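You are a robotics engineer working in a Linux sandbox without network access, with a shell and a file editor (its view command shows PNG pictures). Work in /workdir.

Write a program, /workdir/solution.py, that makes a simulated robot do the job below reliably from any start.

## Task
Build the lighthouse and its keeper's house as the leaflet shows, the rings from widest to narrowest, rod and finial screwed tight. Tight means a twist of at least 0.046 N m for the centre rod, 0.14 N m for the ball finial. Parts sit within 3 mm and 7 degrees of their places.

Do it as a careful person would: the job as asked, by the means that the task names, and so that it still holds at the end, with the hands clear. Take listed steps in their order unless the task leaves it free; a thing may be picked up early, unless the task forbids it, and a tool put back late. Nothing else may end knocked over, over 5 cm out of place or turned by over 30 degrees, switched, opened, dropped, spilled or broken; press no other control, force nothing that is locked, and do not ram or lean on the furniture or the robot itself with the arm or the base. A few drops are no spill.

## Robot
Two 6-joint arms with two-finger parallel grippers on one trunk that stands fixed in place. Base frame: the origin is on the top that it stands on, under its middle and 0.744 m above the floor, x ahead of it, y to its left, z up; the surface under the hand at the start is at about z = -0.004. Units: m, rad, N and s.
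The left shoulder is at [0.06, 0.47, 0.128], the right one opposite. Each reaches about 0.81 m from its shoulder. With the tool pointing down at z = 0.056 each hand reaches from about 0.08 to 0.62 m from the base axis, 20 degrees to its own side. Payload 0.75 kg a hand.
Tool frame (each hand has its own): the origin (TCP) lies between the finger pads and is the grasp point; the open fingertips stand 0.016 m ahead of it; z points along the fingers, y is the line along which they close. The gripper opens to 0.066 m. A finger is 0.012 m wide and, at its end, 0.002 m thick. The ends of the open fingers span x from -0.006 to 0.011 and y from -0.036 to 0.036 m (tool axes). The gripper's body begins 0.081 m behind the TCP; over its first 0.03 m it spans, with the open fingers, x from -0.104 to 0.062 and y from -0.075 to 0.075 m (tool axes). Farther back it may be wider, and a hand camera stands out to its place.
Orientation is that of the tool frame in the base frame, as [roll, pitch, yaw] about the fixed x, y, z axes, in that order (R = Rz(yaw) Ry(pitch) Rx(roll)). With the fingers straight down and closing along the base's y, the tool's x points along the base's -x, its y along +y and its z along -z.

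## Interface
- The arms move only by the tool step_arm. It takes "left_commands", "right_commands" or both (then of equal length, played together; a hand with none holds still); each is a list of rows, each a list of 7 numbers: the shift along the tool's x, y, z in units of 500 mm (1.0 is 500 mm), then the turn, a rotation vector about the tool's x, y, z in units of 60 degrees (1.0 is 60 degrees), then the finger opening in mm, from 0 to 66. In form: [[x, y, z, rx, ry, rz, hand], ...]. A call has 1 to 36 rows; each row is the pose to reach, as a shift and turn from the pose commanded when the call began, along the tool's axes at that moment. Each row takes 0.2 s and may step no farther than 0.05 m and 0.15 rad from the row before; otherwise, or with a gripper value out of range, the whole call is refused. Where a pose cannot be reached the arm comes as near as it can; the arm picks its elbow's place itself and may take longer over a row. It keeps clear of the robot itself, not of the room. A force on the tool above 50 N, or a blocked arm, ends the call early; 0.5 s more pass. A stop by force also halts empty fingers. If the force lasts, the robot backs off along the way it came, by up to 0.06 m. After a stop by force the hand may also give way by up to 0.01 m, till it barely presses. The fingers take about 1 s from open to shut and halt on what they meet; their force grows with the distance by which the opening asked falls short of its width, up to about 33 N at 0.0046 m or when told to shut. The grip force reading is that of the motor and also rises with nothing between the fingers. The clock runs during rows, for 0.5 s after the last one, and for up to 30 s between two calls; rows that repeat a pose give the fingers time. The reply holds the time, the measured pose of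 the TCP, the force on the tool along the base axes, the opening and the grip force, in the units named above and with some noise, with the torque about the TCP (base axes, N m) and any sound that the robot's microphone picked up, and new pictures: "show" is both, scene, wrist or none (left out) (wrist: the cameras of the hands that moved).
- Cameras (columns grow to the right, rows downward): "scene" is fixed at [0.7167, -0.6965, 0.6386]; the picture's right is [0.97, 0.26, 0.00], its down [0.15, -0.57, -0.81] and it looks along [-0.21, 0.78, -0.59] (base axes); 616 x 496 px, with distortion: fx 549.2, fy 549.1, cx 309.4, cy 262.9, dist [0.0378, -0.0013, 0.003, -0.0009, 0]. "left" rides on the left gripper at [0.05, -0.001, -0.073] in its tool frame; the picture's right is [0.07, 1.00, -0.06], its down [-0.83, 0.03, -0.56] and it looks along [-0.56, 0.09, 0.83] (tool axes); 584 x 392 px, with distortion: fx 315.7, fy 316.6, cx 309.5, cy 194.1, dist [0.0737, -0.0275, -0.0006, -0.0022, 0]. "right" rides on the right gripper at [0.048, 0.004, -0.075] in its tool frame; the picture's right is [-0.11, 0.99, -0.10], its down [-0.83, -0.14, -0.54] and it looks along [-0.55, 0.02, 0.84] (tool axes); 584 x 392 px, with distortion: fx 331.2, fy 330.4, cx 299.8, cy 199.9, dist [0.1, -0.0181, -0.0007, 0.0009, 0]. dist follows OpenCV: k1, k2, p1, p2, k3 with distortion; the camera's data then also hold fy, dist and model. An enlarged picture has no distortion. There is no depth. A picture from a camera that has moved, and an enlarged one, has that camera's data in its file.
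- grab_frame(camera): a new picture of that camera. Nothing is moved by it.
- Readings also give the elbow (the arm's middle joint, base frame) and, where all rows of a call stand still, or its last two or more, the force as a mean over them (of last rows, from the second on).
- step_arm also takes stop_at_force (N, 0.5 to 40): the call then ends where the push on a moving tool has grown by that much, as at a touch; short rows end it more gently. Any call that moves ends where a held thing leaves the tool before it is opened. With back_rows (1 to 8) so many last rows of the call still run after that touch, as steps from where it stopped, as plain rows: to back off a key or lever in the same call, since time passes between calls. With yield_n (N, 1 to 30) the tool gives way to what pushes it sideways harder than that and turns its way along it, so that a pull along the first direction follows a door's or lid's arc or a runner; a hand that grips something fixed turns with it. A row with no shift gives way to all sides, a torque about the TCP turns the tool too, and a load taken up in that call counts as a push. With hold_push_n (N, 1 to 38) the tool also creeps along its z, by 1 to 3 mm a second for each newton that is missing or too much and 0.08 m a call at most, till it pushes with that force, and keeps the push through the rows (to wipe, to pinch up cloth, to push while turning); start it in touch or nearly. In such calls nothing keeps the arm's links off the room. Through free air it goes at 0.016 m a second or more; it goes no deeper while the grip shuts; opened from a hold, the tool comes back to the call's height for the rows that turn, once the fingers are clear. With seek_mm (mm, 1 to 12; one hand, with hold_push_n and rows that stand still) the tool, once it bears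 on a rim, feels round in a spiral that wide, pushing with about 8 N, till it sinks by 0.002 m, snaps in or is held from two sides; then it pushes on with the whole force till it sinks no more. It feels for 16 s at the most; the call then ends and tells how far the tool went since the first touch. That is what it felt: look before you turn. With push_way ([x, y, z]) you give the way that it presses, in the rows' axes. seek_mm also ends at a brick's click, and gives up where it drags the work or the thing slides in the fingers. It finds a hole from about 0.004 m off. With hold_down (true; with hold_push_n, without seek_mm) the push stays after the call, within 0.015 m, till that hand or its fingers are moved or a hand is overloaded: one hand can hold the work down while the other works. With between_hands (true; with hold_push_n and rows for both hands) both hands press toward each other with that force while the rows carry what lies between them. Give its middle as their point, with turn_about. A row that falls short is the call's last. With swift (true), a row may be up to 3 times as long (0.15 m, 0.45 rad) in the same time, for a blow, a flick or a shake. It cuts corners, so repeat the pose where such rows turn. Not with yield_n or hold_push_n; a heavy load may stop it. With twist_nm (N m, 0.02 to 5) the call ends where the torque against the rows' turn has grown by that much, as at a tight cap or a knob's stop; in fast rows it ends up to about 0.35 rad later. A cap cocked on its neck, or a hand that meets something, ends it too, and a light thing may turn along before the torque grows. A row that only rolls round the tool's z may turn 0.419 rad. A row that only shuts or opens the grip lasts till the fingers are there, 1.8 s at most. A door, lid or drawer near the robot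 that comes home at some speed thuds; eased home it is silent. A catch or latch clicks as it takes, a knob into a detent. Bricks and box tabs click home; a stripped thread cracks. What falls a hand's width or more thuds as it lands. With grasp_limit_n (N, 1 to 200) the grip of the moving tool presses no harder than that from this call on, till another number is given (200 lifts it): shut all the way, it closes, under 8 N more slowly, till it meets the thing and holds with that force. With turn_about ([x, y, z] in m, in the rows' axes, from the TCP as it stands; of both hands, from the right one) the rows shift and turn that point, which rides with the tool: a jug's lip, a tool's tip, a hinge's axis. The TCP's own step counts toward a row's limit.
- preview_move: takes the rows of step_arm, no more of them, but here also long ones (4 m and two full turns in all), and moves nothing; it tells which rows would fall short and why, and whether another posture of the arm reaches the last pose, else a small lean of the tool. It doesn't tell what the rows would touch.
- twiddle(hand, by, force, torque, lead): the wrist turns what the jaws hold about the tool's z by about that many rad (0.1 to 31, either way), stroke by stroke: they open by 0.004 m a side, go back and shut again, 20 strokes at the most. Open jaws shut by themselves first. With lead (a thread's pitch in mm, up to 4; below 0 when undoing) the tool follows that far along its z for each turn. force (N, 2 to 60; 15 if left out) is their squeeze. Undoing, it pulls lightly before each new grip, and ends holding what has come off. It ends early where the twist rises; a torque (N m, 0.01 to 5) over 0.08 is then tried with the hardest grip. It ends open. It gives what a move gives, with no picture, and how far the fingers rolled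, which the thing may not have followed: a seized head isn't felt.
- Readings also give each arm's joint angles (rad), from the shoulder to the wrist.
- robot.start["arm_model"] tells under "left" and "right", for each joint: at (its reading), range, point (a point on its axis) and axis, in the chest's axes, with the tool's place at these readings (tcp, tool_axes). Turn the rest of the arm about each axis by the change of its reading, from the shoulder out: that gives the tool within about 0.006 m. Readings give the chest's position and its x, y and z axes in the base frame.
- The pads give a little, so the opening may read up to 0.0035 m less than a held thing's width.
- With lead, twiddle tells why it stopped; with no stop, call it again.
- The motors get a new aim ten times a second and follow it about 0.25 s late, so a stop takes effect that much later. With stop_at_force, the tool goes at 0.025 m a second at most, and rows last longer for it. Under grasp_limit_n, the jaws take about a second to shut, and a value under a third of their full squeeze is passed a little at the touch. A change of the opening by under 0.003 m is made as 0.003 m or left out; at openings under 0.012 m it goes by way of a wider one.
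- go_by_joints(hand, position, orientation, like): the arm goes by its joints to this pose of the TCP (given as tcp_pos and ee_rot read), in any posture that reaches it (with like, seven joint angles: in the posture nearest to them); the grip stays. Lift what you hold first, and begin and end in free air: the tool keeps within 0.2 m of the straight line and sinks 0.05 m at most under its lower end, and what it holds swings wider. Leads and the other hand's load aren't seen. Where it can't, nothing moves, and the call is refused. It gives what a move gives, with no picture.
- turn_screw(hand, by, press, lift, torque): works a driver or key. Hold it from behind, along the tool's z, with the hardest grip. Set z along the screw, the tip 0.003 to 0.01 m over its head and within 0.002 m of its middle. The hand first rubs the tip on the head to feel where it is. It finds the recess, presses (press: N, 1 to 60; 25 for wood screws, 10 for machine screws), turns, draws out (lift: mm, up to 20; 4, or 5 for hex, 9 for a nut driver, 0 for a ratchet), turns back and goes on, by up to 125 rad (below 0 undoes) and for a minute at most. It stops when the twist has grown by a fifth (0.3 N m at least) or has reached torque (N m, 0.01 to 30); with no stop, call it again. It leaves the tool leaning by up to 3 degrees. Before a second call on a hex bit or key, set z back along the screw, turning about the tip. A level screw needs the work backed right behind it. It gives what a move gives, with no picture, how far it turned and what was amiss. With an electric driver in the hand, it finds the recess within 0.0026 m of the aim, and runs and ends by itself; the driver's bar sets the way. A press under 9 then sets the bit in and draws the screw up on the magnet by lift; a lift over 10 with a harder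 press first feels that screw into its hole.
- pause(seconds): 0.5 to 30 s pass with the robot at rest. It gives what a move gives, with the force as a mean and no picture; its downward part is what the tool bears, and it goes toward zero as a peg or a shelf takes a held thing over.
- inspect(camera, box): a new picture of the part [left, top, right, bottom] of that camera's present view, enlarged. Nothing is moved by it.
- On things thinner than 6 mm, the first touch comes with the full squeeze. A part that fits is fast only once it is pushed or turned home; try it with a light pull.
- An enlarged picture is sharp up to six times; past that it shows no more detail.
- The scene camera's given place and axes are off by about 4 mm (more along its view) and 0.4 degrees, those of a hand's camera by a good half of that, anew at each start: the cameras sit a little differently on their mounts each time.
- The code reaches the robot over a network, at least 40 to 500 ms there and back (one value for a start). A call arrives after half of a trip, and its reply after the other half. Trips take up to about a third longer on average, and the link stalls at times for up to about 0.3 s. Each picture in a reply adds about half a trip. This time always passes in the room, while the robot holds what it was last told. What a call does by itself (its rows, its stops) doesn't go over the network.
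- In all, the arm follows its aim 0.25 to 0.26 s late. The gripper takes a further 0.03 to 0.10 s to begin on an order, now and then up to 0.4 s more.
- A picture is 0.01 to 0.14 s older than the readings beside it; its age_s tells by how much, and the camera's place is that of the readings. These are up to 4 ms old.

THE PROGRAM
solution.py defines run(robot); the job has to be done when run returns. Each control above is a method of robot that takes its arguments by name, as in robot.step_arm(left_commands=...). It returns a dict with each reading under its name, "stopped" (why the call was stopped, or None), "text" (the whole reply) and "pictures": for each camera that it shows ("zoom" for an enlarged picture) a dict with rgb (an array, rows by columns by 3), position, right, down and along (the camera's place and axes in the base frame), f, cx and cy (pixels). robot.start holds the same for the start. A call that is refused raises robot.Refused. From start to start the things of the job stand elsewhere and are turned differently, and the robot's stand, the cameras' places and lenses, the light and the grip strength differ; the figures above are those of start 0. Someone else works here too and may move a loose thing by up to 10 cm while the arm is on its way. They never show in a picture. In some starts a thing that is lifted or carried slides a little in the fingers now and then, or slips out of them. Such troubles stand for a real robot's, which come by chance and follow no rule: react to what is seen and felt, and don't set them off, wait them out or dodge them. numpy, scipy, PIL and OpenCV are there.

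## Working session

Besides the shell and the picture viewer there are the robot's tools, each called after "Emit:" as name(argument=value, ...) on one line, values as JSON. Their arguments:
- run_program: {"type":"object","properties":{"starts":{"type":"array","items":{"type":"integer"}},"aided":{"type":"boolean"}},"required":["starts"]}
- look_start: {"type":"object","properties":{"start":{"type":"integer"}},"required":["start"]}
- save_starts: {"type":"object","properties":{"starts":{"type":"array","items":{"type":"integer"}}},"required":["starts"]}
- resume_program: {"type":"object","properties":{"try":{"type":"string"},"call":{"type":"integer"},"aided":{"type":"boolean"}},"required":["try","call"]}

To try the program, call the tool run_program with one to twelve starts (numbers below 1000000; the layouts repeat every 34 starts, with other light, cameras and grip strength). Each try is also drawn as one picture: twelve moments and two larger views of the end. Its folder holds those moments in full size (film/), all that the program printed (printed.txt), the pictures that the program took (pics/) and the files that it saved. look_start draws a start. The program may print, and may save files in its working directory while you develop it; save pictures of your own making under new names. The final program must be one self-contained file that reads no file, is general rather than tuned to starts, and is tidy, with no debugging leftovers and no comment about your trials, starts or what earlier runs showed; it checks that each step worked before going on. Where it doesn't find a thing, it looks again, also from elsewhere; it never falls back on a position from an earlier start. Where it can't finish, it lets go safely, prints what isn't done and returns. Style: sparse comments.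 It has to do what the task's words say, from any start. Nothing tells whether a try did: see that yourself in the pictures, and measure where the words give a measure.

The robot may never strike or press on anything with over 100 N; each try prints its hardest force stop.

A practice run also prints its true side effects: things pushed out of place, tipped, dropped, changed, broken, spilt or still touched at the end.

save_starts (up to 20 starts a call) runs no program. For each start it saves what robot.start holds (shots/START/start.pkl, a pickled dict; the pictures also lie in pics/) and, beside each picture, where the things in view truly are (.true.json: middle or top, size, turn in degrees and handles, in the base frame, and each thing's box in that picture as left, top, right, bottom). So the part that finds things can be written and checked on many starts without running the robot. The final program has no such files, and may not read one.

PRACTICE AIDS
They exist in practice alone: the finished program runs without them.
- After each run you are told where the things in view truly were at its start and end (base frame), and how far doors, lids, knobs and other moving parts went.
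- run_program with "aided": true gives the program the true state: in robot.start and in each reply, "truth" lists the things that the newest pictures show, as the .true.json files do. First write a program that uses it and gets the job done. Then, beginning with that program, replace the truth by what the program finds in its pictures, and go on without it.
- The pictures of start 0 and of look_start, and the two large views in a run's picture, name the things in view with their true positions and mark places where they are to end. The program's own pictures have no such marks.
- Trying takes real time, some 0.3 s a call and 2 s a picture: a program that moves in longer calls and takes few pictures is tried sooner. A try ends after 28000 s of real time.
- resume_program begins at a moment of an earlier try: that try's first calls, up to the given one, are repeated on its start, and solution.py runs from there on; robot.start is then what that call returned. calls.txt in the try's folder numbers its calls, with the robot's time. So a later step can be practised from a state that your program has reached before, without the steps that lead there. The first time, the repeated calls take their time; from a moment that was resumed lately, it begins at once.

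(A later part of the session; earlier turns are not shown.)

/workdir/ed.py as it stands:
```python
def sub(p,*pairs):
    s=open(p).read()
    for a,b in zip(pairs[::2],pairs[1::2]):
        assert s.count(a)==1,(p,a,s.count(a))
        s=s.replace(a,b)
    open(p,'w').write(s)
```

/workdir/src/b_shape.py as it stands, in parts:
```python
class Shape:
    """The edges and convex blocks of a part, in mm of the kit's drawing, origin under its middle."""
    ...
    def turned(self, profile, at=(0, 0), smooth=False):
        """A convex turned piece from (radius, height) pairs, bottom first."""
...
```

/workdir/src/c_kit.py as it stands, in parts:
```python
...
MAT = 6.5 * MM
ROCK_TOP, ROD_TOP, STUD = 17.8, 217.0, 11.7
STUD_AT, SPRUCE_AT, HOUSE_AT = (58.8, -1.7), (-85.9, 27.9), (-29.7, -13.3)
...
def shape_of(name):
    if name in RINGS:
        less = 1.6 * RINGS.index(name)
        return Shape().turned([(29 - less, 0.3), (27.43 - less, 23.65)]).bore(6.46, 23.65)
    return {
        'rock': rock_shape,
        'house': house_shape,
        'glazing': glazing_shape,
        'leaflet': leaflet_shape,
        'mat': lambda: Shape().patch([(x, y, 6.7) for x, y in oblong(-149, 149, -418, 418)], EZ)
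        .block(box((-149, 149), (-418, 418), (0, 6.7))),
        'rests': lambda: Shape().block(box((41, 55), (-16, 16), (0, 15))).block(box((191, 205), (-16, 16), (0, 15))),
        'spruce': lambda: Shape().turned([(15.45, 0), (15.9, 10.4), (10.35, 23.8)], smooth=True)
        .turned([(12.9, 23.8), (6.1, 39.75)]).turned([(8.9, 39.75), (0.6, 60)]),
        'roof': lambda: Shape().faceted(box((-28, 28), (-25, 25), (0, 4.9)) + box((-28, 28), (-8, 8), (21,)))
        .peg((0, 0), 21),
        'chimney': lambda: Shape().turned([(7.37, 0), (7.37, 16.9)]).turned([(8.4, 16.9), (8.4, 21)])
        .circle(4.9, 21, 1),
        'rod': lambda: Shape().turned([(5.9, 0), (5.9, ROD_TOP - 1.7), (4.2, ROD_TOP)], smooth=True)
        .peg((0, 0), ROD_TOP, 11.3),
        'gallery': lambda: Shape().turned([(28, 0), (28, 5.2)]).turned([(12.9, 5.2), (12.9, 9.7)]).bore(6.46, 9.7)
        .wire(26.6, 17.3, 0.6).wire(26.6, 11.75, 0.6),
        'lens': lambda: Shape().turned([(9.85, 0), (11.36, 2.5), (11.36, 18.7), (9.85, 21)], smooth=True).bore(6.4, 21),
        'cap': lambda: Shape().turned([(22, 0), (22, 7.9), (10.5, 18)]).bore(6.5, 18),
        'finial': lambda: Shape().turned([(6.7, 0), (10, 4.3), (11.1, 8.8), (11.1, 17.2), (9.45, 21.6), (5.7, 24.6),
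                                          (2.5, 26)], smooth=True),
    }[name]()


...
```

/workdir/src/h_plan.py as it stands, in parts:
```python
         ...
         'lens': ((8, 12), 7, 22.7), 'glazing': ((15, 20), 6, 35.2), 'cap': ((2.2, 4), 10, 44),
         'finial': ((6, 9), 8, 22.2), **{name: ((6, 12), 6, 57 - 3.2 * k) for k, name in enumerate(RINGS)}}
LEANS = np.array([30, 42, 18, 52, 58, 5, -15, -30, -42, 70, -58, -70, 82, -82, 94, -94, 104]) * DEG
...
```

```bash
cd /workdir && cat src/i_find.py src/j_hand.py
```

```text
TABLE = np.array(box(np.arange(0.1, 0.8, 0.03), np.arange(-0.63, 0.64, 0.03), (0, 0.1)))


class Finder(Cell):
    """Finds things anywhere on the table."""

    def survey(self, camera, view, names):
        """Look for things all over a view; gives the names of those still missing."""
        if 'mat' not in self.things and self.find(camera, teal_only(view), ['mat']):
            return names
        missing = self.find(camera, view, ['rock']) if 'rock' in names else []
        if 'leaflet' not in self.things:
            self.find_leaflet(camera, view)
        return missing + self.find(camera, view, [name for name in names if name != 'rock'])

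    def search(self, names):
        """Look for things with the scene camera, then with the hands' cameras; gives the names still missing."""
        for arm in self.arms:
            self.park(arm)
        view = self.panorama(self.scene, TABLE, 3)
        names = names + self.study_all(self.scene, view, [thing for thing in self.loose() if thing.name not in names])
        return self.scout(self.survey(self.scene, view, self.forget(names)))

    def loose(self):
        return [thing for thing in self.things.values() if thing.name in ('rock', *SEATS) and thing.parent is self.table]

    def forget(self, names):
        self.things = {name: thing for name, thing in self.things.items() if name == 'rock' or name not in names}
        return names

    def scout(self, names):
        for x, y in itertools.product((0.58, 0.38), (0.12, 0.38, -0.38, -0.12)):
            arm, spot = self.arms[y < 0], np.array([x, y, 0.0])
            obstacles = self.obstacles(arm, arms=False)
            options = (self.vantage(arm, obstacles, spot, distance, heading * DEG, lean * DEG) for distance, heading, lean
                       in itertools.product((0.33, 0.42), (0, 30, -30), (-15, 0, 15)) if 'leaflet' in self.things)
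            q = next((q for q in options if q is not None), None) if names else None
            if q is not None and arm.held is None:
                self.park(self.other(arm))
                arm.opening = 66.0
                self.travel(arm, q)
                view = self.panorama(arm.camera, TABLE, 2)
                self.study_all(arm.camera, view, [thing for thing in self.things.values() if thing.name not in names])
                names = self.survey(arm.camera, view, names)
        return names

    def vantage(self, arm, obstacles, point, distance, heading, lean):
        """A clear posture from which the hand's camera sees a point past the fingertips, or None."""
        R = hand_axes(heading + np.arctan2(*(point - arm.chain.shoulder)[1::-1]), lean)
        T = pose(point - R @ apply(arm.camera.value, distance * unit([0, -0.15, 1])), R)
        postures = [q for q in arm.postures(T) if arm.room(q) > 0.05 and arm.strain(q) < 3
                    and obstacles.room(arm, q, 66) >= 0.03]
        return min(postures, key=arm.strain, default=None)

    def study_all(self, camera, view, things):
        """Learn from those of the things that are in plain view; gives the names of any that are not there."""
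        gone = []
        for thing in things:
            points = thing.point(thing.shape.corners)
            if thing.name in ('rock', *SEATS) and self.sight(camera, points, [thing]) > 0.9:
                if view.inside(view.project(points)).all() and not self.study(camera, view, thing):
                    gone.append(thing.name)
        return gone

    def find_leaflet(self, camera, view):
        view.T, mat = camera.T, self.things['mat']
        S = np.diag(np.r_[spread((35, 35, 1), (1, 1, 4)), 0.02] ** 2)
        fits = [track(view, self.model('leaflet', mat.place(x=-235) @ pose(R=rz(turn))), S, [])
                for turn in np.arange(-15, 16, 3) * DEG]
        self.put('leaflet', max(fits, key=lambda fit: fit.merit).thing.T, spread(3, 1))

    def on_rock(self, P):
        rock = self.things.get('rock')
        return np.zeros(len(P), bool) if rock is None else rock.shape.distance(rock.local(P) * (1, 1, 0) + 8 * EZ) < 0

    def laid(self, name, way, spot):
        """A model that rests over a spot, and how unsure its pose is."""
        at = np.r_[spot, 0][None]
        if name == 'mat':
            z, sigma = 0, spread((8, 8, 0.1), (0.05, 0.05, 1.5))
        elif name == 'rock':
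            z, sigma = MAT, spread((8, 8, 0.3), (0.1, 0.1, 5))
        elif self.on_rock(at)[0]:
            z, sigma = MAT + ROCK_TOP * self.scale.value, spread((6, 6, 1.5), (5, 5, 6))
        else:
            radius = np.ptp(shape_of(name).corners @ way[:2, :3].T, axis=0).max() / 2 * KIT_SCALE
            outside = self.off_mat(at)[0]
            z, sigma = MAT * (outside < 0), spread((6, 6, 0.7), (1.5, 1.5, 6))
            if -6 * MM < outside < radius + 6 * MM:
                z, sigma = 0.6 * MAT, spread((6, 6, 2.5), (9, 9, 6))
        thing = self.model(name, shifted(way, np.r_[spot, z]))
        thing.parent = self.table
        return thing, sigma

    def sightings(self, camera, view, chart, screens, name, upset, count):
        """Fits of one part to the blobs of its colour."""
        ways, shape = ways_to_lie(name, upset), shape_of(name)
        large = np.ptp(shape.corners, axis=0).max() > 100
        footprints = [apply(T, shape.corners * KIT_SCALE)[:, :2] for T in (ways if large else ways[:1])]
        fits = []
        for spot, contrasts in chart.blobs(TINTS[name], footprints, count // 6 if large else count):
            guesses = []
            for k in np.argsort(-contrasts)[:6] if large else range(len(ways)):
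                guess = self.laid(name, ways[k], spot)[0]
                _, uv, normal, _ = view.outline(guess, spacing=5.0)
                if len(uv) >= 8:
                    origin = guess.T[:3, 3]
                    pixels = view.f / norm(origin - view.T[:3, 3])
                    shrink = max(2, round(pixels * 1.2 * MM))
                    score = view.match(uv, normal, 20 * MM * pixels, shrink)
                    for cell, value in peaks(score, 2, 3 if large else 1):
                        at = view.on_level(view.project(origin) + (cell - len(score) // 2) * shrink, origin[2])
                        guesses.append((value, k, spot + (at - origin)[:2], len(uv)))
            for value, k, at, whole in sorted(guesses, key=lambda guess: -guess[0])[:10 if large else 4]:
                if value > 0.2:
                    guess, sigma = self.laid(name, ways[k], at)
                    S = self.belief.between(guess, camera) + np.diag(np.r_[sigma, 0.008] ** 2)
                    fit = Fit(view, guess, S, view.in_front(guess, screens, 10), (20, 9, 5, 4) if large else (9, 5, 4))
                    fit.sigma = sigma
                    fit.rank = (fit.merit + min(contrasts.max() - 0.35, 0) + 0.5 * min(fit.count / whole - 0.5, 0)
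                                - 0.05 * upset + 0.1 * (name in ('mat', 'rock', 'gallery')))
                    fits.append(fit)
        return fits

    def charts(self, view, screens, names):
        level = self.table.T[2, 3]
        if names == ['mat']:
            yield Chart(view, level + MAT, screens, lambda P: P[:, 0] > 0)
            return
        yield Chart(view, level + 0.018, screens, lambda P: self.off_mat(P) < (0.16 if len(names) > 4 else 0.3))
        if len(names) <= 4 and names != ['rock']:
            yield Chart(view, level + 0.035, [thing for thing in screens if thing.name != 'rock'], self.on_rock)

    def find(self, camera, view, names):
        """Take on the plainest sightings first; gives the names of the things still missing."""
        names = list(names)
        for count, upsets, least in ((12, [False], 0.8), (30, [False, True], 0.66)):
            if not names:
                break
            view.T = camera.T
            screens = [thing for thing in self.screens(camera) if not {thing.name, thing.root.name} & {*names, 'mat'}]
            fits = [fit for chart in self.charts(view, screens, names) for name in names for upset in upsets
                    for fit in self.sightings(camera, view, chart, screens, name, upset, count)]
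            for fit in sorted(fits, key=lambda fit: -fit.rank):
                middle = fit.thing.point(fit.thing.shape.corners.mean(0))[None]
                if fit.thing.name in names and fit.rank > least:
                    if all(other.distance(middle)[0] > 2 * MM for other in screens):
                        names.remove(fit.thing.name)
                        screens.append(self.adopt(camera, view, fit))
        return names

    def adopt(self, camera, view, fit):
        found, since = fit.thing, camera.T @ inv(view.T)
        thing = self.put(found.name, since @ fit.prior, fit.sigma)
        self.belief.learn(thing, camera, found.at(since @ found.T), fit.info)
        if thing.name == 'rod' and 'rests' not in self.things:
            self.put_rests()
        return thing

    def put_rests(self):
        rod = self.things['rod'].T
        self.put('rests', pose((*rod[:2, 3], self.table.T[2, 3] + MAT), rz(np.arctan2(rod[1, 2], rod[0, 2]))),
                 spread(1, 1))


SQUEEZE = {'spruce': 25, 'house': 30, 'roof': 30, 'chimney': 25, 'rod': 200, 'glazing': 8}


class Lost(Setback):
    """Things are not where they were thought to be."""

    def __init__(self, *names):
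        super().__init__('lost sight of the ' + ' and the '.join(names))
        self.names = list(names)


class Handler(Finder):
    """Picks parts up and puts them down by sight."""

    def calibrate(self, arm):
        """Learn the arm's faults by looking at its own fingers and, from several sides, at the rock."""
        rock, seen = self.things['rock'], 0
        self.park(self.other(arm))
        for distance, heading, lean in ((0.3, 0, 5), (0.26, 45, 10), (0.22, -45, 10), (0.2, 20, 35), (0.17, -15, 20),
                                        (0.36, 25, 15), (0.36, -25, 15), (0.27, 0, 30)):
            q = self.vantage(arm, self.obstacles(arm), rock.T[:3, 3], distance, heading * DEG, lean * DEG)
            if q is not None and seen < 3:
                arm.opening = 66.0 if seen % 2 == 0 else 40.0
                self.travel(arm, q)
                view = self.overview(arm.camera)
                seen += bool(self.study(arm.camera, view, rock))
                self.study(arm.camera, view, self.fingers(arm))
                self.study_all(arm.camera, view, [thing for thing in self.things.values() if thing is not rock])
        self.look(self.scene, [self.fingers(arm)], apply(arm.T, np.array(box((-15, 15), (-45, 45), (-25, 16))) * MM))

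    def fingers(self, arm):
        return Thing(f'{arm.side} fingers', finger_shape(round(arm.width, 1)), pose(), Scale(MM), arm)

    def witness(self, arm, things, points):
        """Bring an idle hand to where its camera sees the points across the scene camera's line of sight."""
        middle, obstacles, options = points.mean(0), self.obstacles(arm), []
        for distance, heading, lean in itertools.product((0.3, 0.24, 0.38), (0, -25, 25, -50, 50), (25, 10, 40)):
            q = self.vantage(arm, obstacles, middle, distance, heading * DEG, lean * DEG)
            if q is not None:
                T = arm.true_pose(q) @ arm.camera.value
                across = np.sin(angle(T[:3, 3] - middle, self.scene.T[:3, 3] - middle))
                blocks = np.any([part.hides(self.scene.T[:3, 3], points, 10) for part in arm.parts(q, 66)], 0).mean()
                worth = 2 * self.sight(arm.camera, points, things, T) + min(across, 0.8) - blocks
                options.append((worth - 0.05 * arm.strain(q) - 0.004 * len(options), q))
        if options:
            arm.opening = 66.0
            self.travel(arm, max(options, key=lambda option: option[0])[1])

    def take(self, thing, stance):
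        arm = stance.arm
        self.park(self.other(arm))
        arm.opening = stance.opening
        self.travel(arm, stance.path[-1])
        self.belief.loosen(thing, spread((2, 2, 0), (0, 0, 2)))
        for by in (0.01, 0, 0, 0):
            if not self.look(arm.camera, [thing]):
                raise Lost(thing.name)
            goal = backed_off(thing.T @ stance.grasp, by)
            q = arm.near(goal)
            if q is None or self.obstacles(arm, [thing]).room(arm, q, stance.opening, fingers=0.005) < 0.002:
                raise Setback(f'no room to take the {thing.name}')
            if norm(gap(arm.T, goal)[:3]) < 1.3 * MM:
                break
            arm.glide(goal, 0.006)
        if thing.name == 'rod' and norm((thing.T - self.things['rests'].T)[:2, 3]) < 0.02:
            self.put_rests()
        arm.grip(0.0, SQUEEZE.get(thing.name, 18))
        if not -4.5 < arm.width - stance.width < 2:
            raise Lost(thing.name)
        held = inv(arm.T) @ thing.T
        pinched = apply(held, apply(stance.grasp, (1.4 * MM, 0, 6 * MM)) * EZ)
        self.belief.hang(thing, arm, spread((1, 0.5, 1), (2, 3, 2)), arm.T @ shifted(held, -pinched[1] * EY))
        arm.held, arm.stance = thing, stance

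    def lift(self, arm):
        lifted = shifted(arm.T, 0.03 * EZ)
        arm.glide(lifted if arm.line(lifted) else backed_off(arm.T, 0.02), 0.008)
        self.check_hold(arm)

    def check_hold(self, arm):
        self.belief.loosen(arm.held, spread((1, 0, 1), (0.5, 2, 0.5)))
        if arm.empty or not (self.look(arm.camera, [arm.held]) or self.look(self.scene, [arm.held])):
            raise Lost(arm.held.name)

    def carry(self, arm, berth):
        """Bring the held part over a berth, as it now sits in the hand; gives the stance."""
        for _ in range(3):
            sits = arm.held.value
            stance = berth.best(arm, Hold(arm.held.name, inv(sits), arm.width + 1), 0.002)
            if stance is None:
                break
            self.travel(arm, stance.path[-1])
            self.check_hold(arm)
            if angle(sits[:3, 2], arm.held.value[:3, 2]) < 4 * DEG and norm((sits - arm.held.value)[:3, 3]) < 6 * MM:
                return stance
        raise Setback(f'the {arm.held.name} sits badly in the hand')

    def tool_for(self, arm, target):
        """The nearest tool pose at which the held part is at the target."""
        held = arm.held.T
        if arm.held.name in SQUARE:
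            R = min((target[:3, :3] @ rz(a) for a in (0, np.pi)), key=lambda R: norm(R - held[:3, :3]))
        else:
            R = swing(held[:3, 2], target[:3, 2]) @ held[:3, :3]
        return pose(target[:3, 3], R) @ inv(arm.held.value)

    def let_go(self, arm, stance, base, T, sigma):
        thing, arm.held = arm.held, None
        self.belief.hang(thing, base, sigma, T)
        arm.grip((stance or arm.stance).opening)
        if stance:
            arm.glide(arm.true_pose(stance.path[-1]))

    def set_down(self, arm, berth):
        thing, stance = arm.held, self.carry(arm, berth)
        arm.glide(self.tool_for(arm, shifted(berth.T, 0.008 * EZ)))
        self.regard([thing], thing.point(thing.shape.corners))
        for depth in (0.002, 0.006, 0.01):
            goal = self.tool_for(arm, shifted(berth.T, -depth * EZ))
            arm.glide(goal, 0.003, learn=0)
            if (arm.T - goal)[2, 3] > 2 * MM:
                break
        self.let_go(arm, stance, self.table, thing.T, spread((2, 2, 1), 2))
        if not self.regard([thing], thing.point(thing.shape.corners)):
            raise Lost(thing.name)

    def put_back(self, arm):
        """Leave the held part where it was taken, by sight if that can be done."""
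        stance = arm.stance
        try:
            self.set_down(arm, Berth(self, arm.held, stance.site, 0.01, spares=(12,)))
        except Setback:
            if arm.held is None or arm.empty:
                raise
            self.travel(arm, stance.path[-1])
            arm.glide(shifted(arm.true_pose(stance.path[0]), 3 * MM * EZ), 0.004, learn=0)
            self.let_go(arm, stance, self.table, stance.site, spread((5, 5, 1), (2, 2, 6)))
```

```bash
cd /workdir && cat src/k_fit.py src/l_job.py exp/hook.py exp/full.py
```

```text
class Fitter(Handler):
    """Fits parts on their pegs, on the rod and on the threads."""

    def seat(self, name, height=0.0):
        base, at, _ = SEATS[name]
        return self.things[base].place(*at) @ pose(height * EZ)

    def run_of(self, name):
        return SEATS[name][2] * self.scale.value

    def berth(self, thing):
        name = thing.name
        return Berth(self, thing, self.seat(name), self.run_of(name) + 4 * MM, name in RINGS, (8,))

    def offset(self, thing):
        return (inv(self.seat(thing.name)) @ thing.T)[:3, 3]

    def around(self, name, low, high):
        return apply(self.seat(name), box((-0.025, 0, 0.025), (-0.025, 0, 0.025), np.linspace(low, high, 3)))

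    def watch(self, thing, points, touched=True):
        """Look at a part and what it goes on; a touch may have shifted the rock."""
        base = self.things[SEATS[thing.name][0]]
        stack = list(dict.fromkeys([base.root, base, thing]))
        self.belief.loosen(base.root, spread((2, 2, 0), (0, 0, 1.2)) * (1 if touched else 0.1))
        self.belief.loosen(thing, spread(0.3, 0.4))
        found = self.regard(stack, points)
        if thing.name not in found or not found - {thing.name}:
            raise Lost(thing.name if thing.name not in found else 'rock')

    def thread(self, arm, depth, within):
        """Line the held part up over its peg or rod and lower it till it is on by about this depth."""
        thing = arm.held
        name, run = thing.name, self.run_of(thing.name)
        points = self.around(name, max(run - 0.025, 0.003), run + 0.03)
        self.witness(self.other(arm), [thing, self.things[SEATS[name][0]]], points)
        self.watch(thing, np.vstack([points, thing.point(thing.shape.corners.clip(None, 30))]), False)
        for attempt in range(5):
            for _ in range(4):
                arm.glide(self.tool_for(arm, self.seat(name, run + 3 * MM)), 0.006)
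                self.watch(thing, points, attempt > 0 or self.offset(thing)[2] < run + 1.5 * MM)
                if norm(self.offset(thing)[:2]) < within:
                    break
            arm.glide(self.tool_for(arm, self.seat(name, max(run - depth, 0))), 0.003, learn=0)
            self.watch(thing, points)
            if self.offset(thing)[2] < max(run - depth, 0) + 3 * MM:
                return
            arm.glide(shifted(arm.T, 0.006 * EZ), 0.004, learn=0)
        raise Setback(f'the {name} does not go on')

    def press_home(self, arm):
        thing, points = arm.held, self.around(arm.held.name, 0.003, 0.03)
        arm.glide(self.tool_for(arm, self.seat(thing.name)), 0.003, learn=0)
        for force in (6, 12, 20, 28, 34):
            before = arm.T[2, 3]
            arm.press(force)
            self.watch(thing, points)
            if self.offset(thing)[2] < 1.2 * MM and before - arm.T[2, 3] < 0.5 * MM and force > 6:
                return

    def engaged(self, thing, depth=3 * MM):
        offset = self.offset(thing)
        return norm(offset[:2]) < 4 * MM and offset[2] < self.run_of(thing.name) - depth

    def fit(self, arm):
        name = arm.held.name
        stance = self.carry(arm, self.berth(arm.held))
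        if name in PEGGED + SCREWED:
            self.thread(arm, 5.5 * MM, 0.7 * MM)
            if name in PEGGED:
                self.press_home(arm)
        else:
            self.thread(arm, 20 * MM, 1.2 * MM)
            arm.glide(self.tool_for(arm, self.seat(name, stance.drop)), 0.007, learn=0)
        self.release(arm, stance)

    def release(self, arm, stance=None):
        """Let go of a part that is on its peg or on the rod."""
        name = arm.held.name
        height = self.offset(arm.held)[2] * (name in PEGGED + SCREWED)
        self.let_go(arm, stance, self.things[SEATS[name][0]], self.seat(name, height),
                    spread((0.4, 0.4, 2) if height else (1, 1, 3), 1.5))

    def sits(self, thing, height=2.2 * MM):
        self.watch(thing, np.vstack([self.around(thing.name, 0.003, 0.03), thing.point(thing.shape.corners)]))
        offset, seat = self.offset(thing), self.seat(thing.name)
        turn = abs(wrap(2 * yaw_of(inv(seat) @ thing.T))) / 2 * (thing.name in SQUARE)
        return norm(offset[:2]) < 2.2 * MM and offset[2] < height and max(angle(thing.T[:3, 2], seat[:3, 2]), turn) < 5 * DEG

    def reseat(self, thing):
        """Take hold again of a part that is not home, and bring it home."""
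        here = Berth(self, thing, thing.T)
        stance = transfer(self, here, here)[1]
        if stance is None:
            raise Setback(f'no room to take the {thing.name}')
        arm = stance.arm
        self.take(thing, stance)
        self.witness(self.other(arm), [thing], thing.point(thing.shape.corners))
        if thing.name in PEGGED:
            self.press_home(arm)
        else:
            for _ in range(2):
                height = self.offset(thing)[2]
                arm.glide(self.tool_for(arm, self.seat(thing.name, max(height - 5 * MM, 0))), 0.003, learn=0)
                self.watch(thing, thing.point(thing.shape.corners))
        self.release(arm, stance)

    def screw(self, thing):
        """Run a part down its thread with a light grip, then turn it with the hardest till the pads slip."""
        turner = Turner(self, thing)
        turned, heights = 0.0, [(0.0, self.offset(thing)[2])]
        while turned < 12 * 2 * np.pi:
            turned += turner.stroke(8)
            heights.append((turned, self.offset(thing)[2]))
            earlier = [height for at, height in heights if at < turned - 5]
            if heights[-1][1] < 1.8 * MM and earlier and earlier[-1] - heights[-1][1] < 0.3 * MM:
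                break
        else:
            raise Setback(f'the {thing.name} does not run down its thread')
        turned = 0.0
        while turned < 3.5:
            turned += turner.stroke(200)
        turner.leave()
        if not self.sits(thing):
            raise Setback(f'the {thing.name} does not sit right')


class Turner:
    """Turns an upright part clockwise, stroke by stroke, by swinging a hand round it."""

    def __init__(self, cell, thing):
        self.cell, self.thing, self.rock = cell, thing, thing.root
        _, depth, width = HOLDS[thing.name]
        floor = ROD_TOP * cell.scale.value / MM - 20 if thing.name == 'rod' else 6
        self.opening = width + 14
        self.arm, self.grasps, middle = widest_swing(cell, thing, floor, depth - 2, self.opening)
        if len(self.grasps) < 5:
            raise Setback(f'no room to turn the {thing.name}')
        self.head = np.array(box((-12, 12), (-12, 12), (floor - 5, floor + 30))) * MM
        arm, half = self.arm, len(self.grasps) // 2
        cell.park(cell.other(arm))
        arm.opening = self.opening
        self.entry = arm.near(backed_off(thing.T @ self.grasps[half]), middle)
        if self.entry is None:
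            self.entry = arm.near(thing.T @ self.grasps[half] @ pose(-0.04 * EZ), middle)
        cell.travel(arm, self.entry)
        self.points = cell.around(thing.name, 0.003, 0.03)
        cell.witness(cell.other(arm), [thing, thing.parent], self.points)
        self.peer()
        arm.glide(thing.T @ self.grasps[half], 0.006)
        self.peer()
        self.sweep(self.grasps[half:])
        self.peer()

    def peer(self):
        self.cell.look(self.arm.camera, [self.thing], apply(self.thing.T, self.head))

    def sweep(self, grasps):
        path = [self.arm.q]
        for grasp in grasps:
            q = self.arm.near(self.thing.T @ grasp, path[-1])
            path.append(path[-1] if q is None else q)
        self.arm.follow(path[1:] + path[-1:], learn=0)

    def stroke(self, squeeze):
        arm, cell = self.arm, self.cell
        self.sweep(self.grasps[::-1])
        self.peer()
        self.sweep(self.grasps[:2])
        arm.grip(0.0, squeeze)
        self.sweep(self.grasps[2:])
        arm.grip(self.opening)
        cell.watch(self.thing, self.points)
        return (len(self.grasps) - 2) * SWING_STEP

    def leave(self):
        self.sweep(self.grasps[:len(self.grasps) // 2 - 1:-1])
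        self.arm.glide(self.arm.true_pose(self.entry))


class Builder(Fitter):
    """Does the leaflet's steps in order, and tries again where one goes wrong."""

    def __init__(self, robot):
        super().__init__(robot)
        self.todo, self.lost, self.barred = list(SEATS), ['rock', *SEATS], []
        self.raw = list(self.arms)

    def build(self):
        for arm in self.raw:
            arm.jump(arm.q - [0, 0.35, 0, 0, 0, 0])
        for arm in self.raw:
            arm.jump(self.parked(arm))
        failures = 0
        while self.todo:
            try:
                if failures:
                    self.recover()
                self.step(self.todo[0])
                self.todo.pop(0)
                failures, self.barred = 0, []
            except (Setback, self.robot.Refused) as setback:
                self.note(setback)
                failures += 1
                if failures > 9:
                    raise

    def note(self, setback):
        print(f'{self.todo[0]}: {setback}')
        self.lost += [name for name in getattr(setback, 'names', []) if name not in self.lost]

    def locate(self, name):
        """Find a part and the rock if they are lost; another part of its colour may have been taken for it."""
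        for doubtful in (False, True):
            if {name, 'rock'} & {*self.lost}:
                rivals = [thing.name for thing in self.loose() if doubtful and TINTS[thing.name] == TINTS[name]]
                self.lost = self.search(list(dict.fromkeys(self.lost + rivals)))
        if {name, 'rock'} & {*self.lost}:
            raise Lost(*self.lost)
        return self.things[name]

    def step(self, name):
        thing = self.locate(name)
        while self.raw:
            self.calibrate(self.raw.pop())
        if thing.parent in self.arms:
            self.fit(thing.parent)
        while thing.parent is self.table:
            target = self.berth(thing)
            stance, berth = route(self, Berth(self, thing, thing.T), target, self.barred)
            self.barred.append((stance.arm, stance.grasp))
            self.take(thing, stance)
            self.lift(stance.arm)
            if berth is target:
                self.fit(stance.arm)
            else:
                self.set_down(stance.arm, berth)
                self.barred.pop()
        if not self.sits(thing, 8 * MM if name in SCREWED else 2.2 * MM):
            if self.engaged(thing):
                self.reseat(thing)
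            else:
                self.belief.hang(thing, self.table, spread(2, 2))
            raise Setback('it was not home')
        if name in SCREWED:
            self.screw(thing)

    def recover(self):
        """Empty the hands and back them out; a part stays in the hand if only the rock is lost."""
        for arm in self.arms:
            thing = arm.held
            if thing is not None and self.engaged(thing, -0.01 if arm.empty else 3 * MM):
                self.lost = [name for name in self.lost if name != thing.name]
                self.release(arm)
            elif thing is not None and arm.empty:
                self.note(Lost(thing.name))
                self.let_go(arm, None, self.table, arm.stance.site, spread(5, 5))
            elif thing is not None and 'rock' not in self.lost:
                self.withdraw(arm)
                self.put_back(arm)
            elif thing is None and arm.opening == 0:
                arm.grip(min(arm.width + 14, 66))
            self.withdraw(arm)


import pickle, time, traceback, sys, os, types
np.set_printoptions(precision=1,suppress=True,linewidth=200)
LOG=None
def log(*a):
    global LOG
    LOG=LOG or open('log.txt','w');print(*a,file=LOG,flush=True)
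TRUE={'rock base':'rock','gallery':'gallery','beacon lens':'lens','lamp glazing':'glazing','tower roof':'cap','keeper house':'house','house roof':'roof','chimney':'chimney','toy spruce':'spruce'}
class Tap:
    def __init__(s,robot): s.r=robot;s.start=robot.start;s.Refused=robot.Refused;s.log=[];s.truth={};s.n=0;s.clock=0;s.cell=None;s.eat(robot.start)
    def eat(s,r):
        for t in r.get('truth') or []:
            n=TRUE.get(t['name'])
            if t['name']=='tower ring' and s.cell: n=min(RINGS,key=lambda m:abs(2*shape_of(m).corners[:,0].max()*s.cell.scale.value-t['size'][0]))
            if n: s.truth[n]=t
    def __getattr__(s,k):
        def f(**a):
            r=getattr(s.r,k)(**a);s.n+=1;s.eat(r);s.clock=r.get('clock',s.clock)
            if k not in('inspect','grab_frame'):
                s.last=r
                s.log.append((s.n,k,{x:y for x,y in r.items() if x not in('pictures','truth','text')}))
                extra=[l for l in r['text'].split('\n') if l.strip() and not l.startswith(('left_','right_','chest','clock'))]
                extra=[l for l in extra if 'joints allow' not in l and not l.startswith(('stops so far','stopped in'))]
                if r['stopped'] or extra: log(f'!   [{s.n} {k}]',r['stopped'] or '',' / '.join(extra)[:300])
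            return r
        return f
def hooked(Base):
    class Dev(Base):
        def __init__(s,robot,ck=None):
            tap=Tap(robot)
            if ck:
                class U(pickle.Unpickler):
                    def persistent_load(u,i): return tap if i=='robot' else shape_of(i[1]) if i[0]=='shape' else globals()[i[1]]
                tap.n,tap.truth,d=U(open(ck,'rb')).load();s.__dict__.update(d)
                for a in s.arms: a.__dict__.setdefault('adrift',False);a.__dict__.setdefault('stance',None);a.trunk=Thing('trunk',TRUNK,pose(a.chain.shoulder),Scale(MM))
            else: super().__init__(tap)
            tap.cell=s;s.view=None;s.t0=time.time()
        def save(s):
            s.flush();shapes={id(t.shape):n for n,t in s.things.items()}
            class P(pickle.Pickler):
                def persistent_id(p,o):
                    if o is s.robot: return 'robot'
                    if id(o) in shapes: return ('shape',shapes[id(o)])
                    if isinstance(o,type) and globals().get(o.__name__) is o: return ('class',o.__name__)
            with open(f'ck{s.robot.n}.pkl','wb') as f: P(f).dump((s.robot.n,s.robot.truth,s.__dict__))
        def say(s,*a): log(f'#{s.robot.n} t{s.robot.clock:.0f} r{time.time()-s.t0:.0f}',*a)
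        def flush(s):
            if s.view is not None: cv2.imwrite(s.file,s.im[...,::-1],[1,85])
            s.view=s.im=None
        def snap(s,camera,box):
            s.flush();s.view=v=super().snap(camera,box);s.im=v.rgb.copy();s.file=f'L{s.robot.n:04d}{camera.name[0]}.jpg';return v
        def err(s,t):
            tr=s.robot.truth.get(t.name)
            if tr is None: return ''
            c=t.shape.corners;top=max([c[:,2].max()]+[z+h for _,z,h in t.shape.wires])
            return f"err{(t.point((c.min(0)+(*c.max(0)[:2],top))/2)-tr['centre'])/MM} tilt {angle(t.T[:3,2],EZ)/DEG:.1f}/{tr.get('tilt',0)}"
        def study(s,camera,view,thing,*a,**k):
            global track
            t0=track;got=[]
            def track(*a): got.append(t0(*a));return got[-1]
            view.T=camera.T;before=thing.at(thing.T)
            try: ok=super().study(camera,view,thing,*a,**k)
            finally: track=t0
            if not got: return ok
            f=ok or got[0]
            if view is s.view:
                oth=view.in_front(before,s.screens(camera),20)
                for t,col,sp in((before,(255,255,0),14),(f.thing,(0,255,0) if ok else (255,0,255),7)):
                    for u in view.outline(t,oth,sp)[1]: cv2.circle(s.im,(int(u[0]),int(u[1])),0 if sp>9 else 1,col,-1)
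            if f.count: log(f'   {s.robot.n}{camera.name[0]} {thing.name:8s}{"" if ok else " NO"}{"" if f is got[0] else " MOVED"} sh{f.share:.2f} n{f.count} su{f.surprise:.0f} d{gap(before.T,f.thing.T)/spread(1,1)}',s.err(thing))
            return ok
        def finish(s):
            s.flush();pickle.dump(dict(log=s.robot.log),open('log.pkl','wb'))
    return Dev
def resumed(robot,Base):
    import glob
    want=[l.split() for l in open('/workdir/resume.txt') if l.strip()]
    me=os.getcwd().split('start')[-1].split('_')[0]
    ck=[w[0] for w in want if w[0].split('start')[-1].split('/')[0].split('_')[0]==me] if robot.start['clock']>0 else []
    return hooked(Base)(robot,'/workdir/runs/'+ck[-1] if ck else None)
def traced(Base):
    class T(Base):
        def step(s,n):
            s.save();s.say('STEP',n);super().step(n);t=s.things[n];r=s.things['rock'];tr=s.robot.truth.get('rock',{})
            s.say('DONE',n,s.offset(t)/MM,'rock',r.T[:2,3]/MM,'%.1f'%(yaw_of(r.T)/DEG))
        def take(s,t,st):
            s.say('pick',st.arm.side,'lean %.0f cost %.1f'%(np.arctan2(-st.grasp[2,0],-st.grasp[2,2])/DEG,st.cost));super().take(t,st);s.say('width %.1f/%.1f sq %.0f'%(st.arm.width,st.width,st.arm.squeeze),gap(inv(st.grasp),t.value)/spread(1,1))
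        def watch(s,t,P,*a):
            super().watch(t,P,*a);r=s.things['rock']
            log('   ',s.robot.n,sys._getframe(1).f_code.co_name,s.offset(t)/MM,'tilt %.1f'%(angle(t.T[:3,2],s.seat(t.name)[:3,2])/DEG),'rock',r.T[:2,3]/MM,'%.1f'%(yaw_of(r.T)/DEG),t.parent.force if isinstance(t.parent,Arm) else '')
        def let_go(s,arm,st,*a): s.say('let go drop %.0f'%(st.drop/MM if st else -1));super().let_go(arm,st,*a)
        def note(s,e): s.say('SETBACK',e,'<',' '.join(f.name for f in traceback.extract_tb(e.__traceback__)[2:]));super().note(e)
        def panorama(s,cam,*a):
            v=super().panorama(cam,*a);s.flush()
            if 'mat' not in s.things:
                me=os.getcwd().split('start')[-1];cv2.imwrite(f'/workdir/pano/{me}.png',v.rgb[...,::-1])
                pickle.dump(dict(f=v.f,cx=v.centre[0],cy=v.centre[1],T=v.T,start=s.robot.start),open(f'/workdir/pano/{me}.pkl','wb'))
            else: cv2.imwrite(f'P{s.robot.n:04d}.jpg',v.rgb[...,::-1])
            return v
        def survey(s,cam,v,names):
            m=super().survey(cam,v,names);s.say('survey',cam.name,len(names),'missing',m);return m
    return T
def run(robot):
    c=resumed(robot,traced(Builder))
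    try:
        c.build()
        for a in c.arms: c.park(a)
        c.say('FINISHED')
    except Exception: log(traceback.format_exc())
    c.save();c.finish()
```

```bash
cd /workdir && cat dev.py ed.py lg.sh py lint.py t7.py t10.py; ls runs | tail -30; df -h /workdir | tail -1
```

```text
import glob,json,pickle,sys,os,time
for _f in sorted(glob.glob('/workdir/src/[a-y]_*.py')): exec(compile(open(_f).read(),_f,'exec'))
from truth import truth,NAMES,scale as tscale
from PIL import Image
np.set_printoptions(precision=2,suppress=True,linewidth=220)
def kscale(s): return tscale(s)*0.9625*MM
def load(f):
    p=json.load(open(f[:-4]+'.json'));p['rgb']=np.array(Image.open(f).convert('RGB'));return p
def sheet(ims,out,cols):
    w=max(i.shape[1] for i in ims);h=max(i.shape[0] for i in ims)
    W=np.zeros((h*((len(ims)+cols-1)//cols),w*min(cols,len(ims)),3),np.uint8)
    for k,i in enumerate(ims): W[(k//cols)*h:(k//cols)*h+i.shape[0],(k%cols)*w:(k%cols)*w+i.shape[1]]=i
    Image.fromarray(W).save(out)
def logpics(run):
    L=pickle.load(open(run+'/log.pkl','rb'));files=sorted(glob.glob(run+'/pics/*zoom.png'));k=0
    for e in L:
        if 'zoom' in e['r']['pictures']: e['file']=files[k];k+=1
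    return L
def meas(r,h): return pose(r[h+'_tcp_pos'],Rotation.from_euler('xyz',r[h+'_ee_rot']).as_matrix())
def start(s): return pickle.load(open(f'/workdir/shots/{s}/start.pkl','rb'))
def chain(h,s=4): st=start(s);return Chain(st['arm_model'][h],np.array(st['chest position']))
def pano(s):
    d=pickle.load(open(f'/workdir/pano/{s}.pkl','rb'));d['rgb']=np.array(Image.open(f'/workdir/pano/{s}.png').convert('RGB'))
    return View(d,d['T']),d
NEW=['rock']+RINGS+['gallery','lens','glazing','cap','house','roof','chimney','spruce']
def tru(s): return dict(zip(NEW,truth(s).values()))
def draw(view,things,others=(),im=None):
    im=view.rgb.copy() if im is None else im
    for t in [t for t in things if t.name!="rests"]:
        for u in view.outline(t,view.in_front(t,others,0),3)[1]: cv2.circle(im,(int(u[0]),int(u[1])),0 if im.shape[1]<700 else 1,(255,0,255),-1)
    return im
def ck(path,cls=None):
    class U(pickle.Unpickler):
        def persistent_load(u,i): return None if i=='robot' else shape_of(i[1]) if i[0]=='shape' else globals()[i[1]]
    n,tr,d=U(open(path if os.path.exists(path) else '/workdir/runs/'+path,'rb')).load()
    c=object.__new__(cls or Handler);c.__dict__.update(d);c.truth=tr;return c
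def topview(c,extra=(),k=700):
    im=np.full((int(.85*k),int(1.4*k),3),255,np.uint8)
    for t in sorted(list(c.things.values())+list(extra),key=lambda t:t.name!='mat'):
        for h in t.shape.hulls:
            X=t.point(h.points);uv=np.c_[(X[:,1]+.7)*k,X[:,0]*k].astype(np.int32)
            cv2.polylines(im,[cv2.convexHull(uv)],True,(200,0,0) if t in extra else (0,0,0),1)
        if t not in extra: cv2.putText(im,t.name[:3]+t.name[-1],(int((t.T[1,3]+.7)*k)-12,int(t.T[0,3]*k)),0,.33,(0,0,255))
    for a in c.arms: cv2.circle(im,(int((a.chain.shoulder[1]+.7)*k),int(.06*k)),int(.6*k),(0,200,0))
    return im
def last(run,cls=None): return ck(max(glob.glob(f'/workdir/runs/{run}/ck*.pkl'),key=lambda f:int(f.split('/ck')[-1][:-4])),cls or Builder)
def leanof(T): return np.arctan2(-T[2,0],-T[2,2])/DEG
def why(c,b,arm,hold):
    opts=[(*o,g) for g in map(hold.grasp,hold.turns) for o in b.paths(arm,b.T@g)]
    if not opts: return 'reach'
    best=None
    for st,path,g in opts:
        op=min(hold.width+b.spares[-1],66)
        G=np.array([[b.obstacles[arm].gap_to(p) for p in arm.parts(q,op)] for q in path])+(0.005,0,-.004,-.004)
        if best is None or G.min()>best[0]: best=(G.min(),'fpFU'[G.min(0).argmin()],st)
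    s=b.best(arm,hold)
    return f'OK{s.cost:.1f}' if s else f'{best[1]}{best[0]/MM:.0f}(s{best[2]:.0f})'
def explain(c,name,mc=9):
    t=c.things[name];src=Berth(c,t,t.T);tg=c.berth(t)
    print(name,t.T[:3,3]/MM,'tilt %.0f'%(angle(t.T[:3,2],EZ)/DEG),'->',tg.T[:3,3]/MM)
    for h in holds_for(t,src.lying):
        r=[why(c,b,a,h) for a in c.arms for b in(src,tg)]
        if -45<leanof(h.T)<75 and h.cost<mc: print('  lean %.0f w%.0f c%.1f'%(leanof(h.T),h.width,h.cost),'L',*r[:2],'R',*r[2:])
def shot(run,n,c):
    "the zoom picture of call n with the camera where checkpoint c puts it"
    d='/workdir/runs/'+run;Ls=sorted(glob.glob(d+'/L*.jpg'));k=[int(f[-9:-5]) for f in Ls].index(n);side=Ls[k][-5]
    p=load(sorted(glob.glob(d+'/pics/*zoom.png'),key=lambda f:int(f.split('/')[-1].split('_')[0]))[k])
    r=[r for m,_,r in pickle.load(open(d+'/log.pkl','rb'))['log'] if m<n][-1]
    for a in c.arms: a.take(r)
    cam={'s':c.scene,'l':c.arms[0].camera,'r':c.arms[1].camera}[side]
    return View(p,cam.T),cam
def sub(p,*pairs):
    s=open(p).read()
    for a,b in zip(pairs[::2],pairs[1::2]):
        assert s.count(a)==1,(p,a,s.count(a))
        s=s.replace(a,b)
    open(p,'w').write(s)
#!/bin/bash
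# lg.sh run [pattern] [n]
grep -v '^   [0-9]' runs/$1*/log.txt | grep -E "${2:-.}" | tail -${3:-40} | cut -c1-190
#!/bin/bash
cd /workdir; PYTHONPATH=/workdir:$PYTHONPATH exec python3 "$@"
import ast,builtins,sys
src=open('solution.py').read();tree=ast.parse(src)
defined=set(dir(builtins));attrs=set();used_attrs={}
for n in ast.walk(tree):
    if isinstance(n,(ast.FunctionDef,ast.ClassDef)): defined.add(n.name);attrs.add(n.name)
    elif isinstance(n,ast.arg): defined.add(n.arg)
    elif isinstance(n,ast.keyword): attrs.add(n.arg)
    elif isinstance(n,ast.alias): defined.add((n.asname or n.name).split('.')[0])
    elif isinstance(n,ast.ExceptHandler): defined.add(n.name)
    elif isinstance(n,ast.Name) and isinstance(n.ctx,ast.Store): defined.add(n.id);attrs.add(n.id)
    elif isinstance(n,ast.Attribute) and isinstance(n.ctx,ast.Store): attrs.add(n.attr)
loads=set()
for n in ast.walk(tree):
    if isinstance(n,ast.Name) and isinstance(n.ctx,ast.Load):
        loads.add(n.id)
        if n.id not in defined: print('undefined',n.id,n.lineno)
    if isinstance(n,ast.Attribute) and isinstance(n.ctx,ast.Load):
        loads.add(n.attr)
        if isinstance(n.value,ast.Name) and n.value.id in('self','arm','cell','thing','stance','berth') and n.attr not in attrs: print('attr?',n.attr,n.lineno)
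print('unused:',[n.name for n in ast.walk(tree) if isinstance(n,(ast.FunctionDef,ast.ClassDef)) and n.name not in loads and not n.name.startswith('__')])
print('long:',[k+1 for k,l in enumerate(src.split('\n')) if len(l)>120][:12])
from dev import *
import types
ALL=RINGS+['house','roof','chimney','spruce','rod','gallery','lens','glazing','cap','finial']
class F(Finder):
    def sightings(s,*a):
        f=super().sightings(*a)
        if getattr(s,"ch",None) is not a[2]: s.ch=a[2];s.last=[]
        s.last+=f;return f
    def adopt(s,camera,view,fit):
        n=fit.thing.name
        riv=[f for f in s.last if f is not fit and (f.thing.name==n)!=(norm(f.thing.point(f.thing.shape.corners.mean(0))-fit.thing.point(fit.thing.shape.corners.mean(0)))<0.02)]
        r=max(riv,key=lambda f:f.rank,default=None)
        s.log[n]=f'{fit.rank:.2f} su{fit.surprise:4.1f} n{fit.count:3d}'+(f' | {r.thing.name} {r.rank:.2f} n{r.count} su{r.surprise:.1f}' if r else '')
        s.bad[n]=fit.merit<0.8 or (r and r.rank>fit.rank-0.1)
        return super().adopt(camera,view,fit)
for s in map(int,sys.argv[1:]):
    v,d=pano(s);c=F(types.SimpleNamespace(start=d['start']));c.log={};c.bad={}
    for a in c.arms: a.q=c.parked(a);a.move(0)
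    t0=time.time();miss=c.survey(c.scene,v,["rock"]+ALL);print(s,'missing',miss,'t %.1f'%(time.time()-t0),'scale %.3f'%(c.scale.value/kscale(s)))
    tr=tru(s)
    for n,l in c.log.items():
        t=c.things[n];e=''
        if n in tr: e=(t.point((t.shape.corners.min(0)+t.shape.corners.max(0))/2)-tr[n]['centre'])/MM
        if n=='rock': e0=e
        if c.bad[n] or n=='rock' or (n in tr and norm(e-e0)>9): print('  %-8s'%n,l,np.round(e) if n in tr else '','tilt %.0f'%(angle(t.T[:3,2],EZ)/DEG))
    v.T=c.scene.T
    Image.fromarray(draw(v,c.things.values())).save(f'v/p{s}.png')
from dev import *
L=pickle.load(open('layouts.pkl','rb'))
def world(s):
    c=Finder(SimpleNamespace(start=start(s)));c.scale.value=kscale(s);c.table.value=L[s]['table']
    for n,T in L[s].items():
        if n!='table': c.put(n,T,spread(1,1))
    for n in('mat','leaflet'): c.things[n].value[2,3]=0
    if 'finial' in c.things: f=c.things['finial'];c.put('finial',pose((*f.T[:2,3],c.level(f.T[None,:3,3])[0])),spread(1,1))
    m=c.things['mat'];r=c.put('rod',m.place(84.5,7.5+114),spread(1,1));y=yaw_of(m.T)-np.pi/2;z=c.table.T[2,3]+MAT
    c.put('rod',pose((*r.T[:2,3],z+0.0155),rz(y)@ry(np.pi/2)),spread(1,1));c.put('rests',pose((*r.T[:2,3],z),rz(y)),spread(1,1))
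    return c
def go(s):
    if L[s] is None or 'rod' not in L[s]: return f'{s} -'
    c=world(s);o=[];t0=time.time()
    for n,(on,at,run) in SEATS.items():
        if n not in c.things: continue
        t=c.things[n];T=c.things[on].place(*at)
        tg=Berth(c,t,T,run*c.scale.value+0.004,on=='rod' and n!='finial',(8,));src=Berth(c,t,t.T);r=''
        try:
            pick,b=route(c,src,tg)
            if b is not tg: r=pick.arm.side[0]+'>';src=b
            cost,pick=transfer(c,src,tg);place=tg.best(pick.arm,Hold(n,pick.grasp,pick.opening-12),0.003)
            ln=np.arctan2(-pick.grasp[2,0],-pick.grasp[2,2])/DEG
            if r or cost>5 or n in('rod','ring 1') or (place.drop and n not in RINGS): o.append(f"{n[:2]+n[-1]}:{r}{pick.arm.side[0]}{ln:.0f}"+(f"d{place.drop/MM:.0f}" if place.drop else '')+(f"({cost:.0f})" if cost>5 else ''))
        except Setback: o.append(n+':FAIL')
        if n=='finial': c.put(n,T,spread(1,1));a,g,q=widest_swing(c,t,6,8,34);o.append(f'swing {a and a.side[0]}{len(g)*6-6}')
        c.put(n,T,spread(1,1))
    return f'{s} {time.time()-t0:.0f}s '+' '.join(o)
if __name__=='__main__':
    from multiprocessing import Pool
    with Pool(2) as P:
        for r in P.imap(go,list(map(int,sys.argv[1:])) or range(34)): print(r,flush=True)
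014_start90
015_start69
016_start68
016_start72
017_start68
017_start72
017_start73
018_start68
019_start68
020_start68
020_start73
021_start68
022_start68
022_start69
022_start72
023_start72
024_start72
025_start72
026_start102
026_start103
026_start104
026_start105
026_start106
026_start107
026_start108
026_start109
026_start110
026_start111
026_start112
026_start113
/dev/vda        252G  4.1G   78G   6% /
```

View /workdir/start0/pics/000_scene.png

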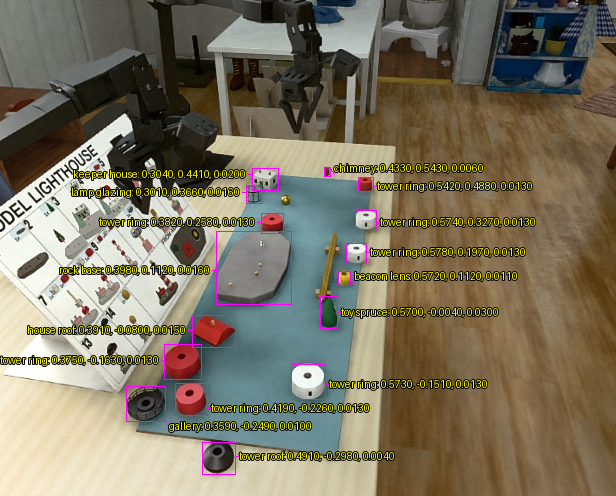

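```bash
cd /workdir && cp -r src old/src_ctx5 && cat > /tmp/e1.py <<'E'
from ed import sub
sub('src/c_kit.py','17.8, 217.0, 11.7','17.8, 220.0, 11.7',
"""Shape().turned([(6.7, 0), (10, 4.3), (11.1, 8.8), (11.1, 17.2), (9.45, 21.6), (5.7, 24.6),
                                          (2.5, 26)], smooth=True),""",
"""Shape().turned([(10.1, 0), (11.4, 4.4), (11.4, 13.3), (9.5, 17.8), (5.5, 20.8), (1, 22)],
                                         smooth=True),""")
sub('src/h_plan.py',"'finial': ((6, 9), 8, 22.2)","'finial': ((4, 7), 8, 22.8)")
E
./py /tmp/e1.py; ls runs/026_start112 | head -5; ls runs/026_start112/pics | wc -l; ./lg.sh 026_start112 . 60
```

```text
L0005s.jpg
L0006s.jpg
L0007s.jpg
L0008s.jpg
L0009s.jpg
1354
#978 t1690 r2629 STEP finial
#989 t1701 r2654 survey scene 1 missing ['rock']
#994 t1714 r2671 survey right 1 missing ['rock']
#999 t1724 r2685 survey right 1 missing []
    1005 thread [18.9 -1.4 54.4] tilt 0.1 rock [487.4 -61.2] 115.5 [-11.7  14.1  -8.6]
    1009 thread [ 0.8 -1.  11.1] tilt 0.2 rock [487.2 -61.1] 115.5 [0.8 0.6 4.7]
    1013 thread [-0.5 -1.  11.2] tilt 0.2 rock [487.  -60.9] 115.5 [-14.3  15.2  -8.2]
    1017 thread [ 0.6 -0.4 10.2] tilt 0.4 rock [486.9 -60.8] 115.5 [ 4.  -3.  -4.9]
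    1021 thread [ 0.3 -0.5 11.3] tilt 0.5 rock [486.9 -60.7] 115.5 [ 13.4 -13.5   3.7]
#1025 t1750 r2736 SETBACK lost sight of the rock < step fit thread watch watch
#1025 t1750 r2736 let go drop -1
#1028 t1758 r2746 STEP finial
#1039 t1770 r2768 survey scene 1 missing ['rock']
#1044 t1784 r2785 survey left 1 missing []
#1045 t1784 r2790 SETBACK lost sight of the rock < step sits watch watch
#1047 t1797 r2794 STEP finial
#1058 t1804 r2813 survey scene 1 missing ['rock']
#1063 t1818 r2831 survey left 1 missing []
#1064 t1818 r2835 SETBACK lost sight of the rock < step sits watch watch
#1066 t1832 r2840 STEP finial
#1077 t1839 r2858 survey scene 1 missing ['rock']
#1082 t1853 r2873 survey left 1 missing []
#1083 t1853 r2877 SETBACK lost sight of the rock < step sits watch watch
#1085 t1867 r2881 STEP finial
#1096 t1875 r2896 survey scene 1 missing ['rock']
#1101 t1889 r2911 survey left 1 missing []
#1102 t1889 r2914 SETBACK lost sight of the rock < step sits watch watch
#1104 t1902 r2918 STEP finial
#1115 t1909 r2934 survey scene 1 missing ['rock']
#1120 t1923 r2948 survey left 1 missing ['rock']
#1125 t1933 r2960 survey left 1 missing ['rock']
#1131 t1948 r2974 survey right 1 missing ['rock']
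#1136 t1958 r2983 survey right 1 missing []
#1137 t1958 r2985 SETBACK lost sight of the rock < step sits watch watch
#1139 t1966 r2988 STEP finial
#1150 t1974 r3004 survey scene 1 missing ['rock']
#1155 t1988 r3018 survey left 1 missing []
#1156 t1988 r3022 SETBACK lost sight of the rock < step sits watch watch
Traceback (most recent call last):
  File "solution.py", line 2067, in run
    c.build()
    ~~~~~~~^^
  File "solution.py", line 1896, in build
    self.step(self.todo[0])
    ~~~~~~~~~^^^^^^^^^^^^^^
  File "solution.py", line 2045, in step
    s.save();s.say('STEP',n);super().step(n);t=s.things[n];r=s.things['rock'];tr=s.robot.truth.get('rock',{})
                             ~~~~~~~~~~~~^^^
  File "solution.py", line 1936, in step
    if not self.sits(thing, 8 * MM if name in SCREWED else 2.2 * MM):
           ~~~~~~~~~^^^^^^^^^^^^^^^^^^^^^^^^^^^^^^^^^^^^^^^^^^^^^^^^
  File "solution.py", line 1782, in sits
    self.watch(thing, np.vstack([self.around(thing.name, 0.003, 0.03), thing.point(thing.shape.corners)]))
    ~~~~~~~~~~^^^^^^^^^^^^^^^^^^^^^^^^^^^^^^^^^^^^^^^^^^^^^^^^^^^^^^^^^^^^^^^^^^^^^^^^^^^^^^^^^^^^^^^^^^^^
  File "solution.py", line 2050, in watch
    super().watch(t,P,*a);r=s.things['rock']
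    ~~~~~~~~~~~~~^^^^^^^^
  File "solution.py", line 1726, in watch
    raise Lost(thing.name if thing.name not in found else 'rock')
<run_path>.Lost: lost sight of the rock
```

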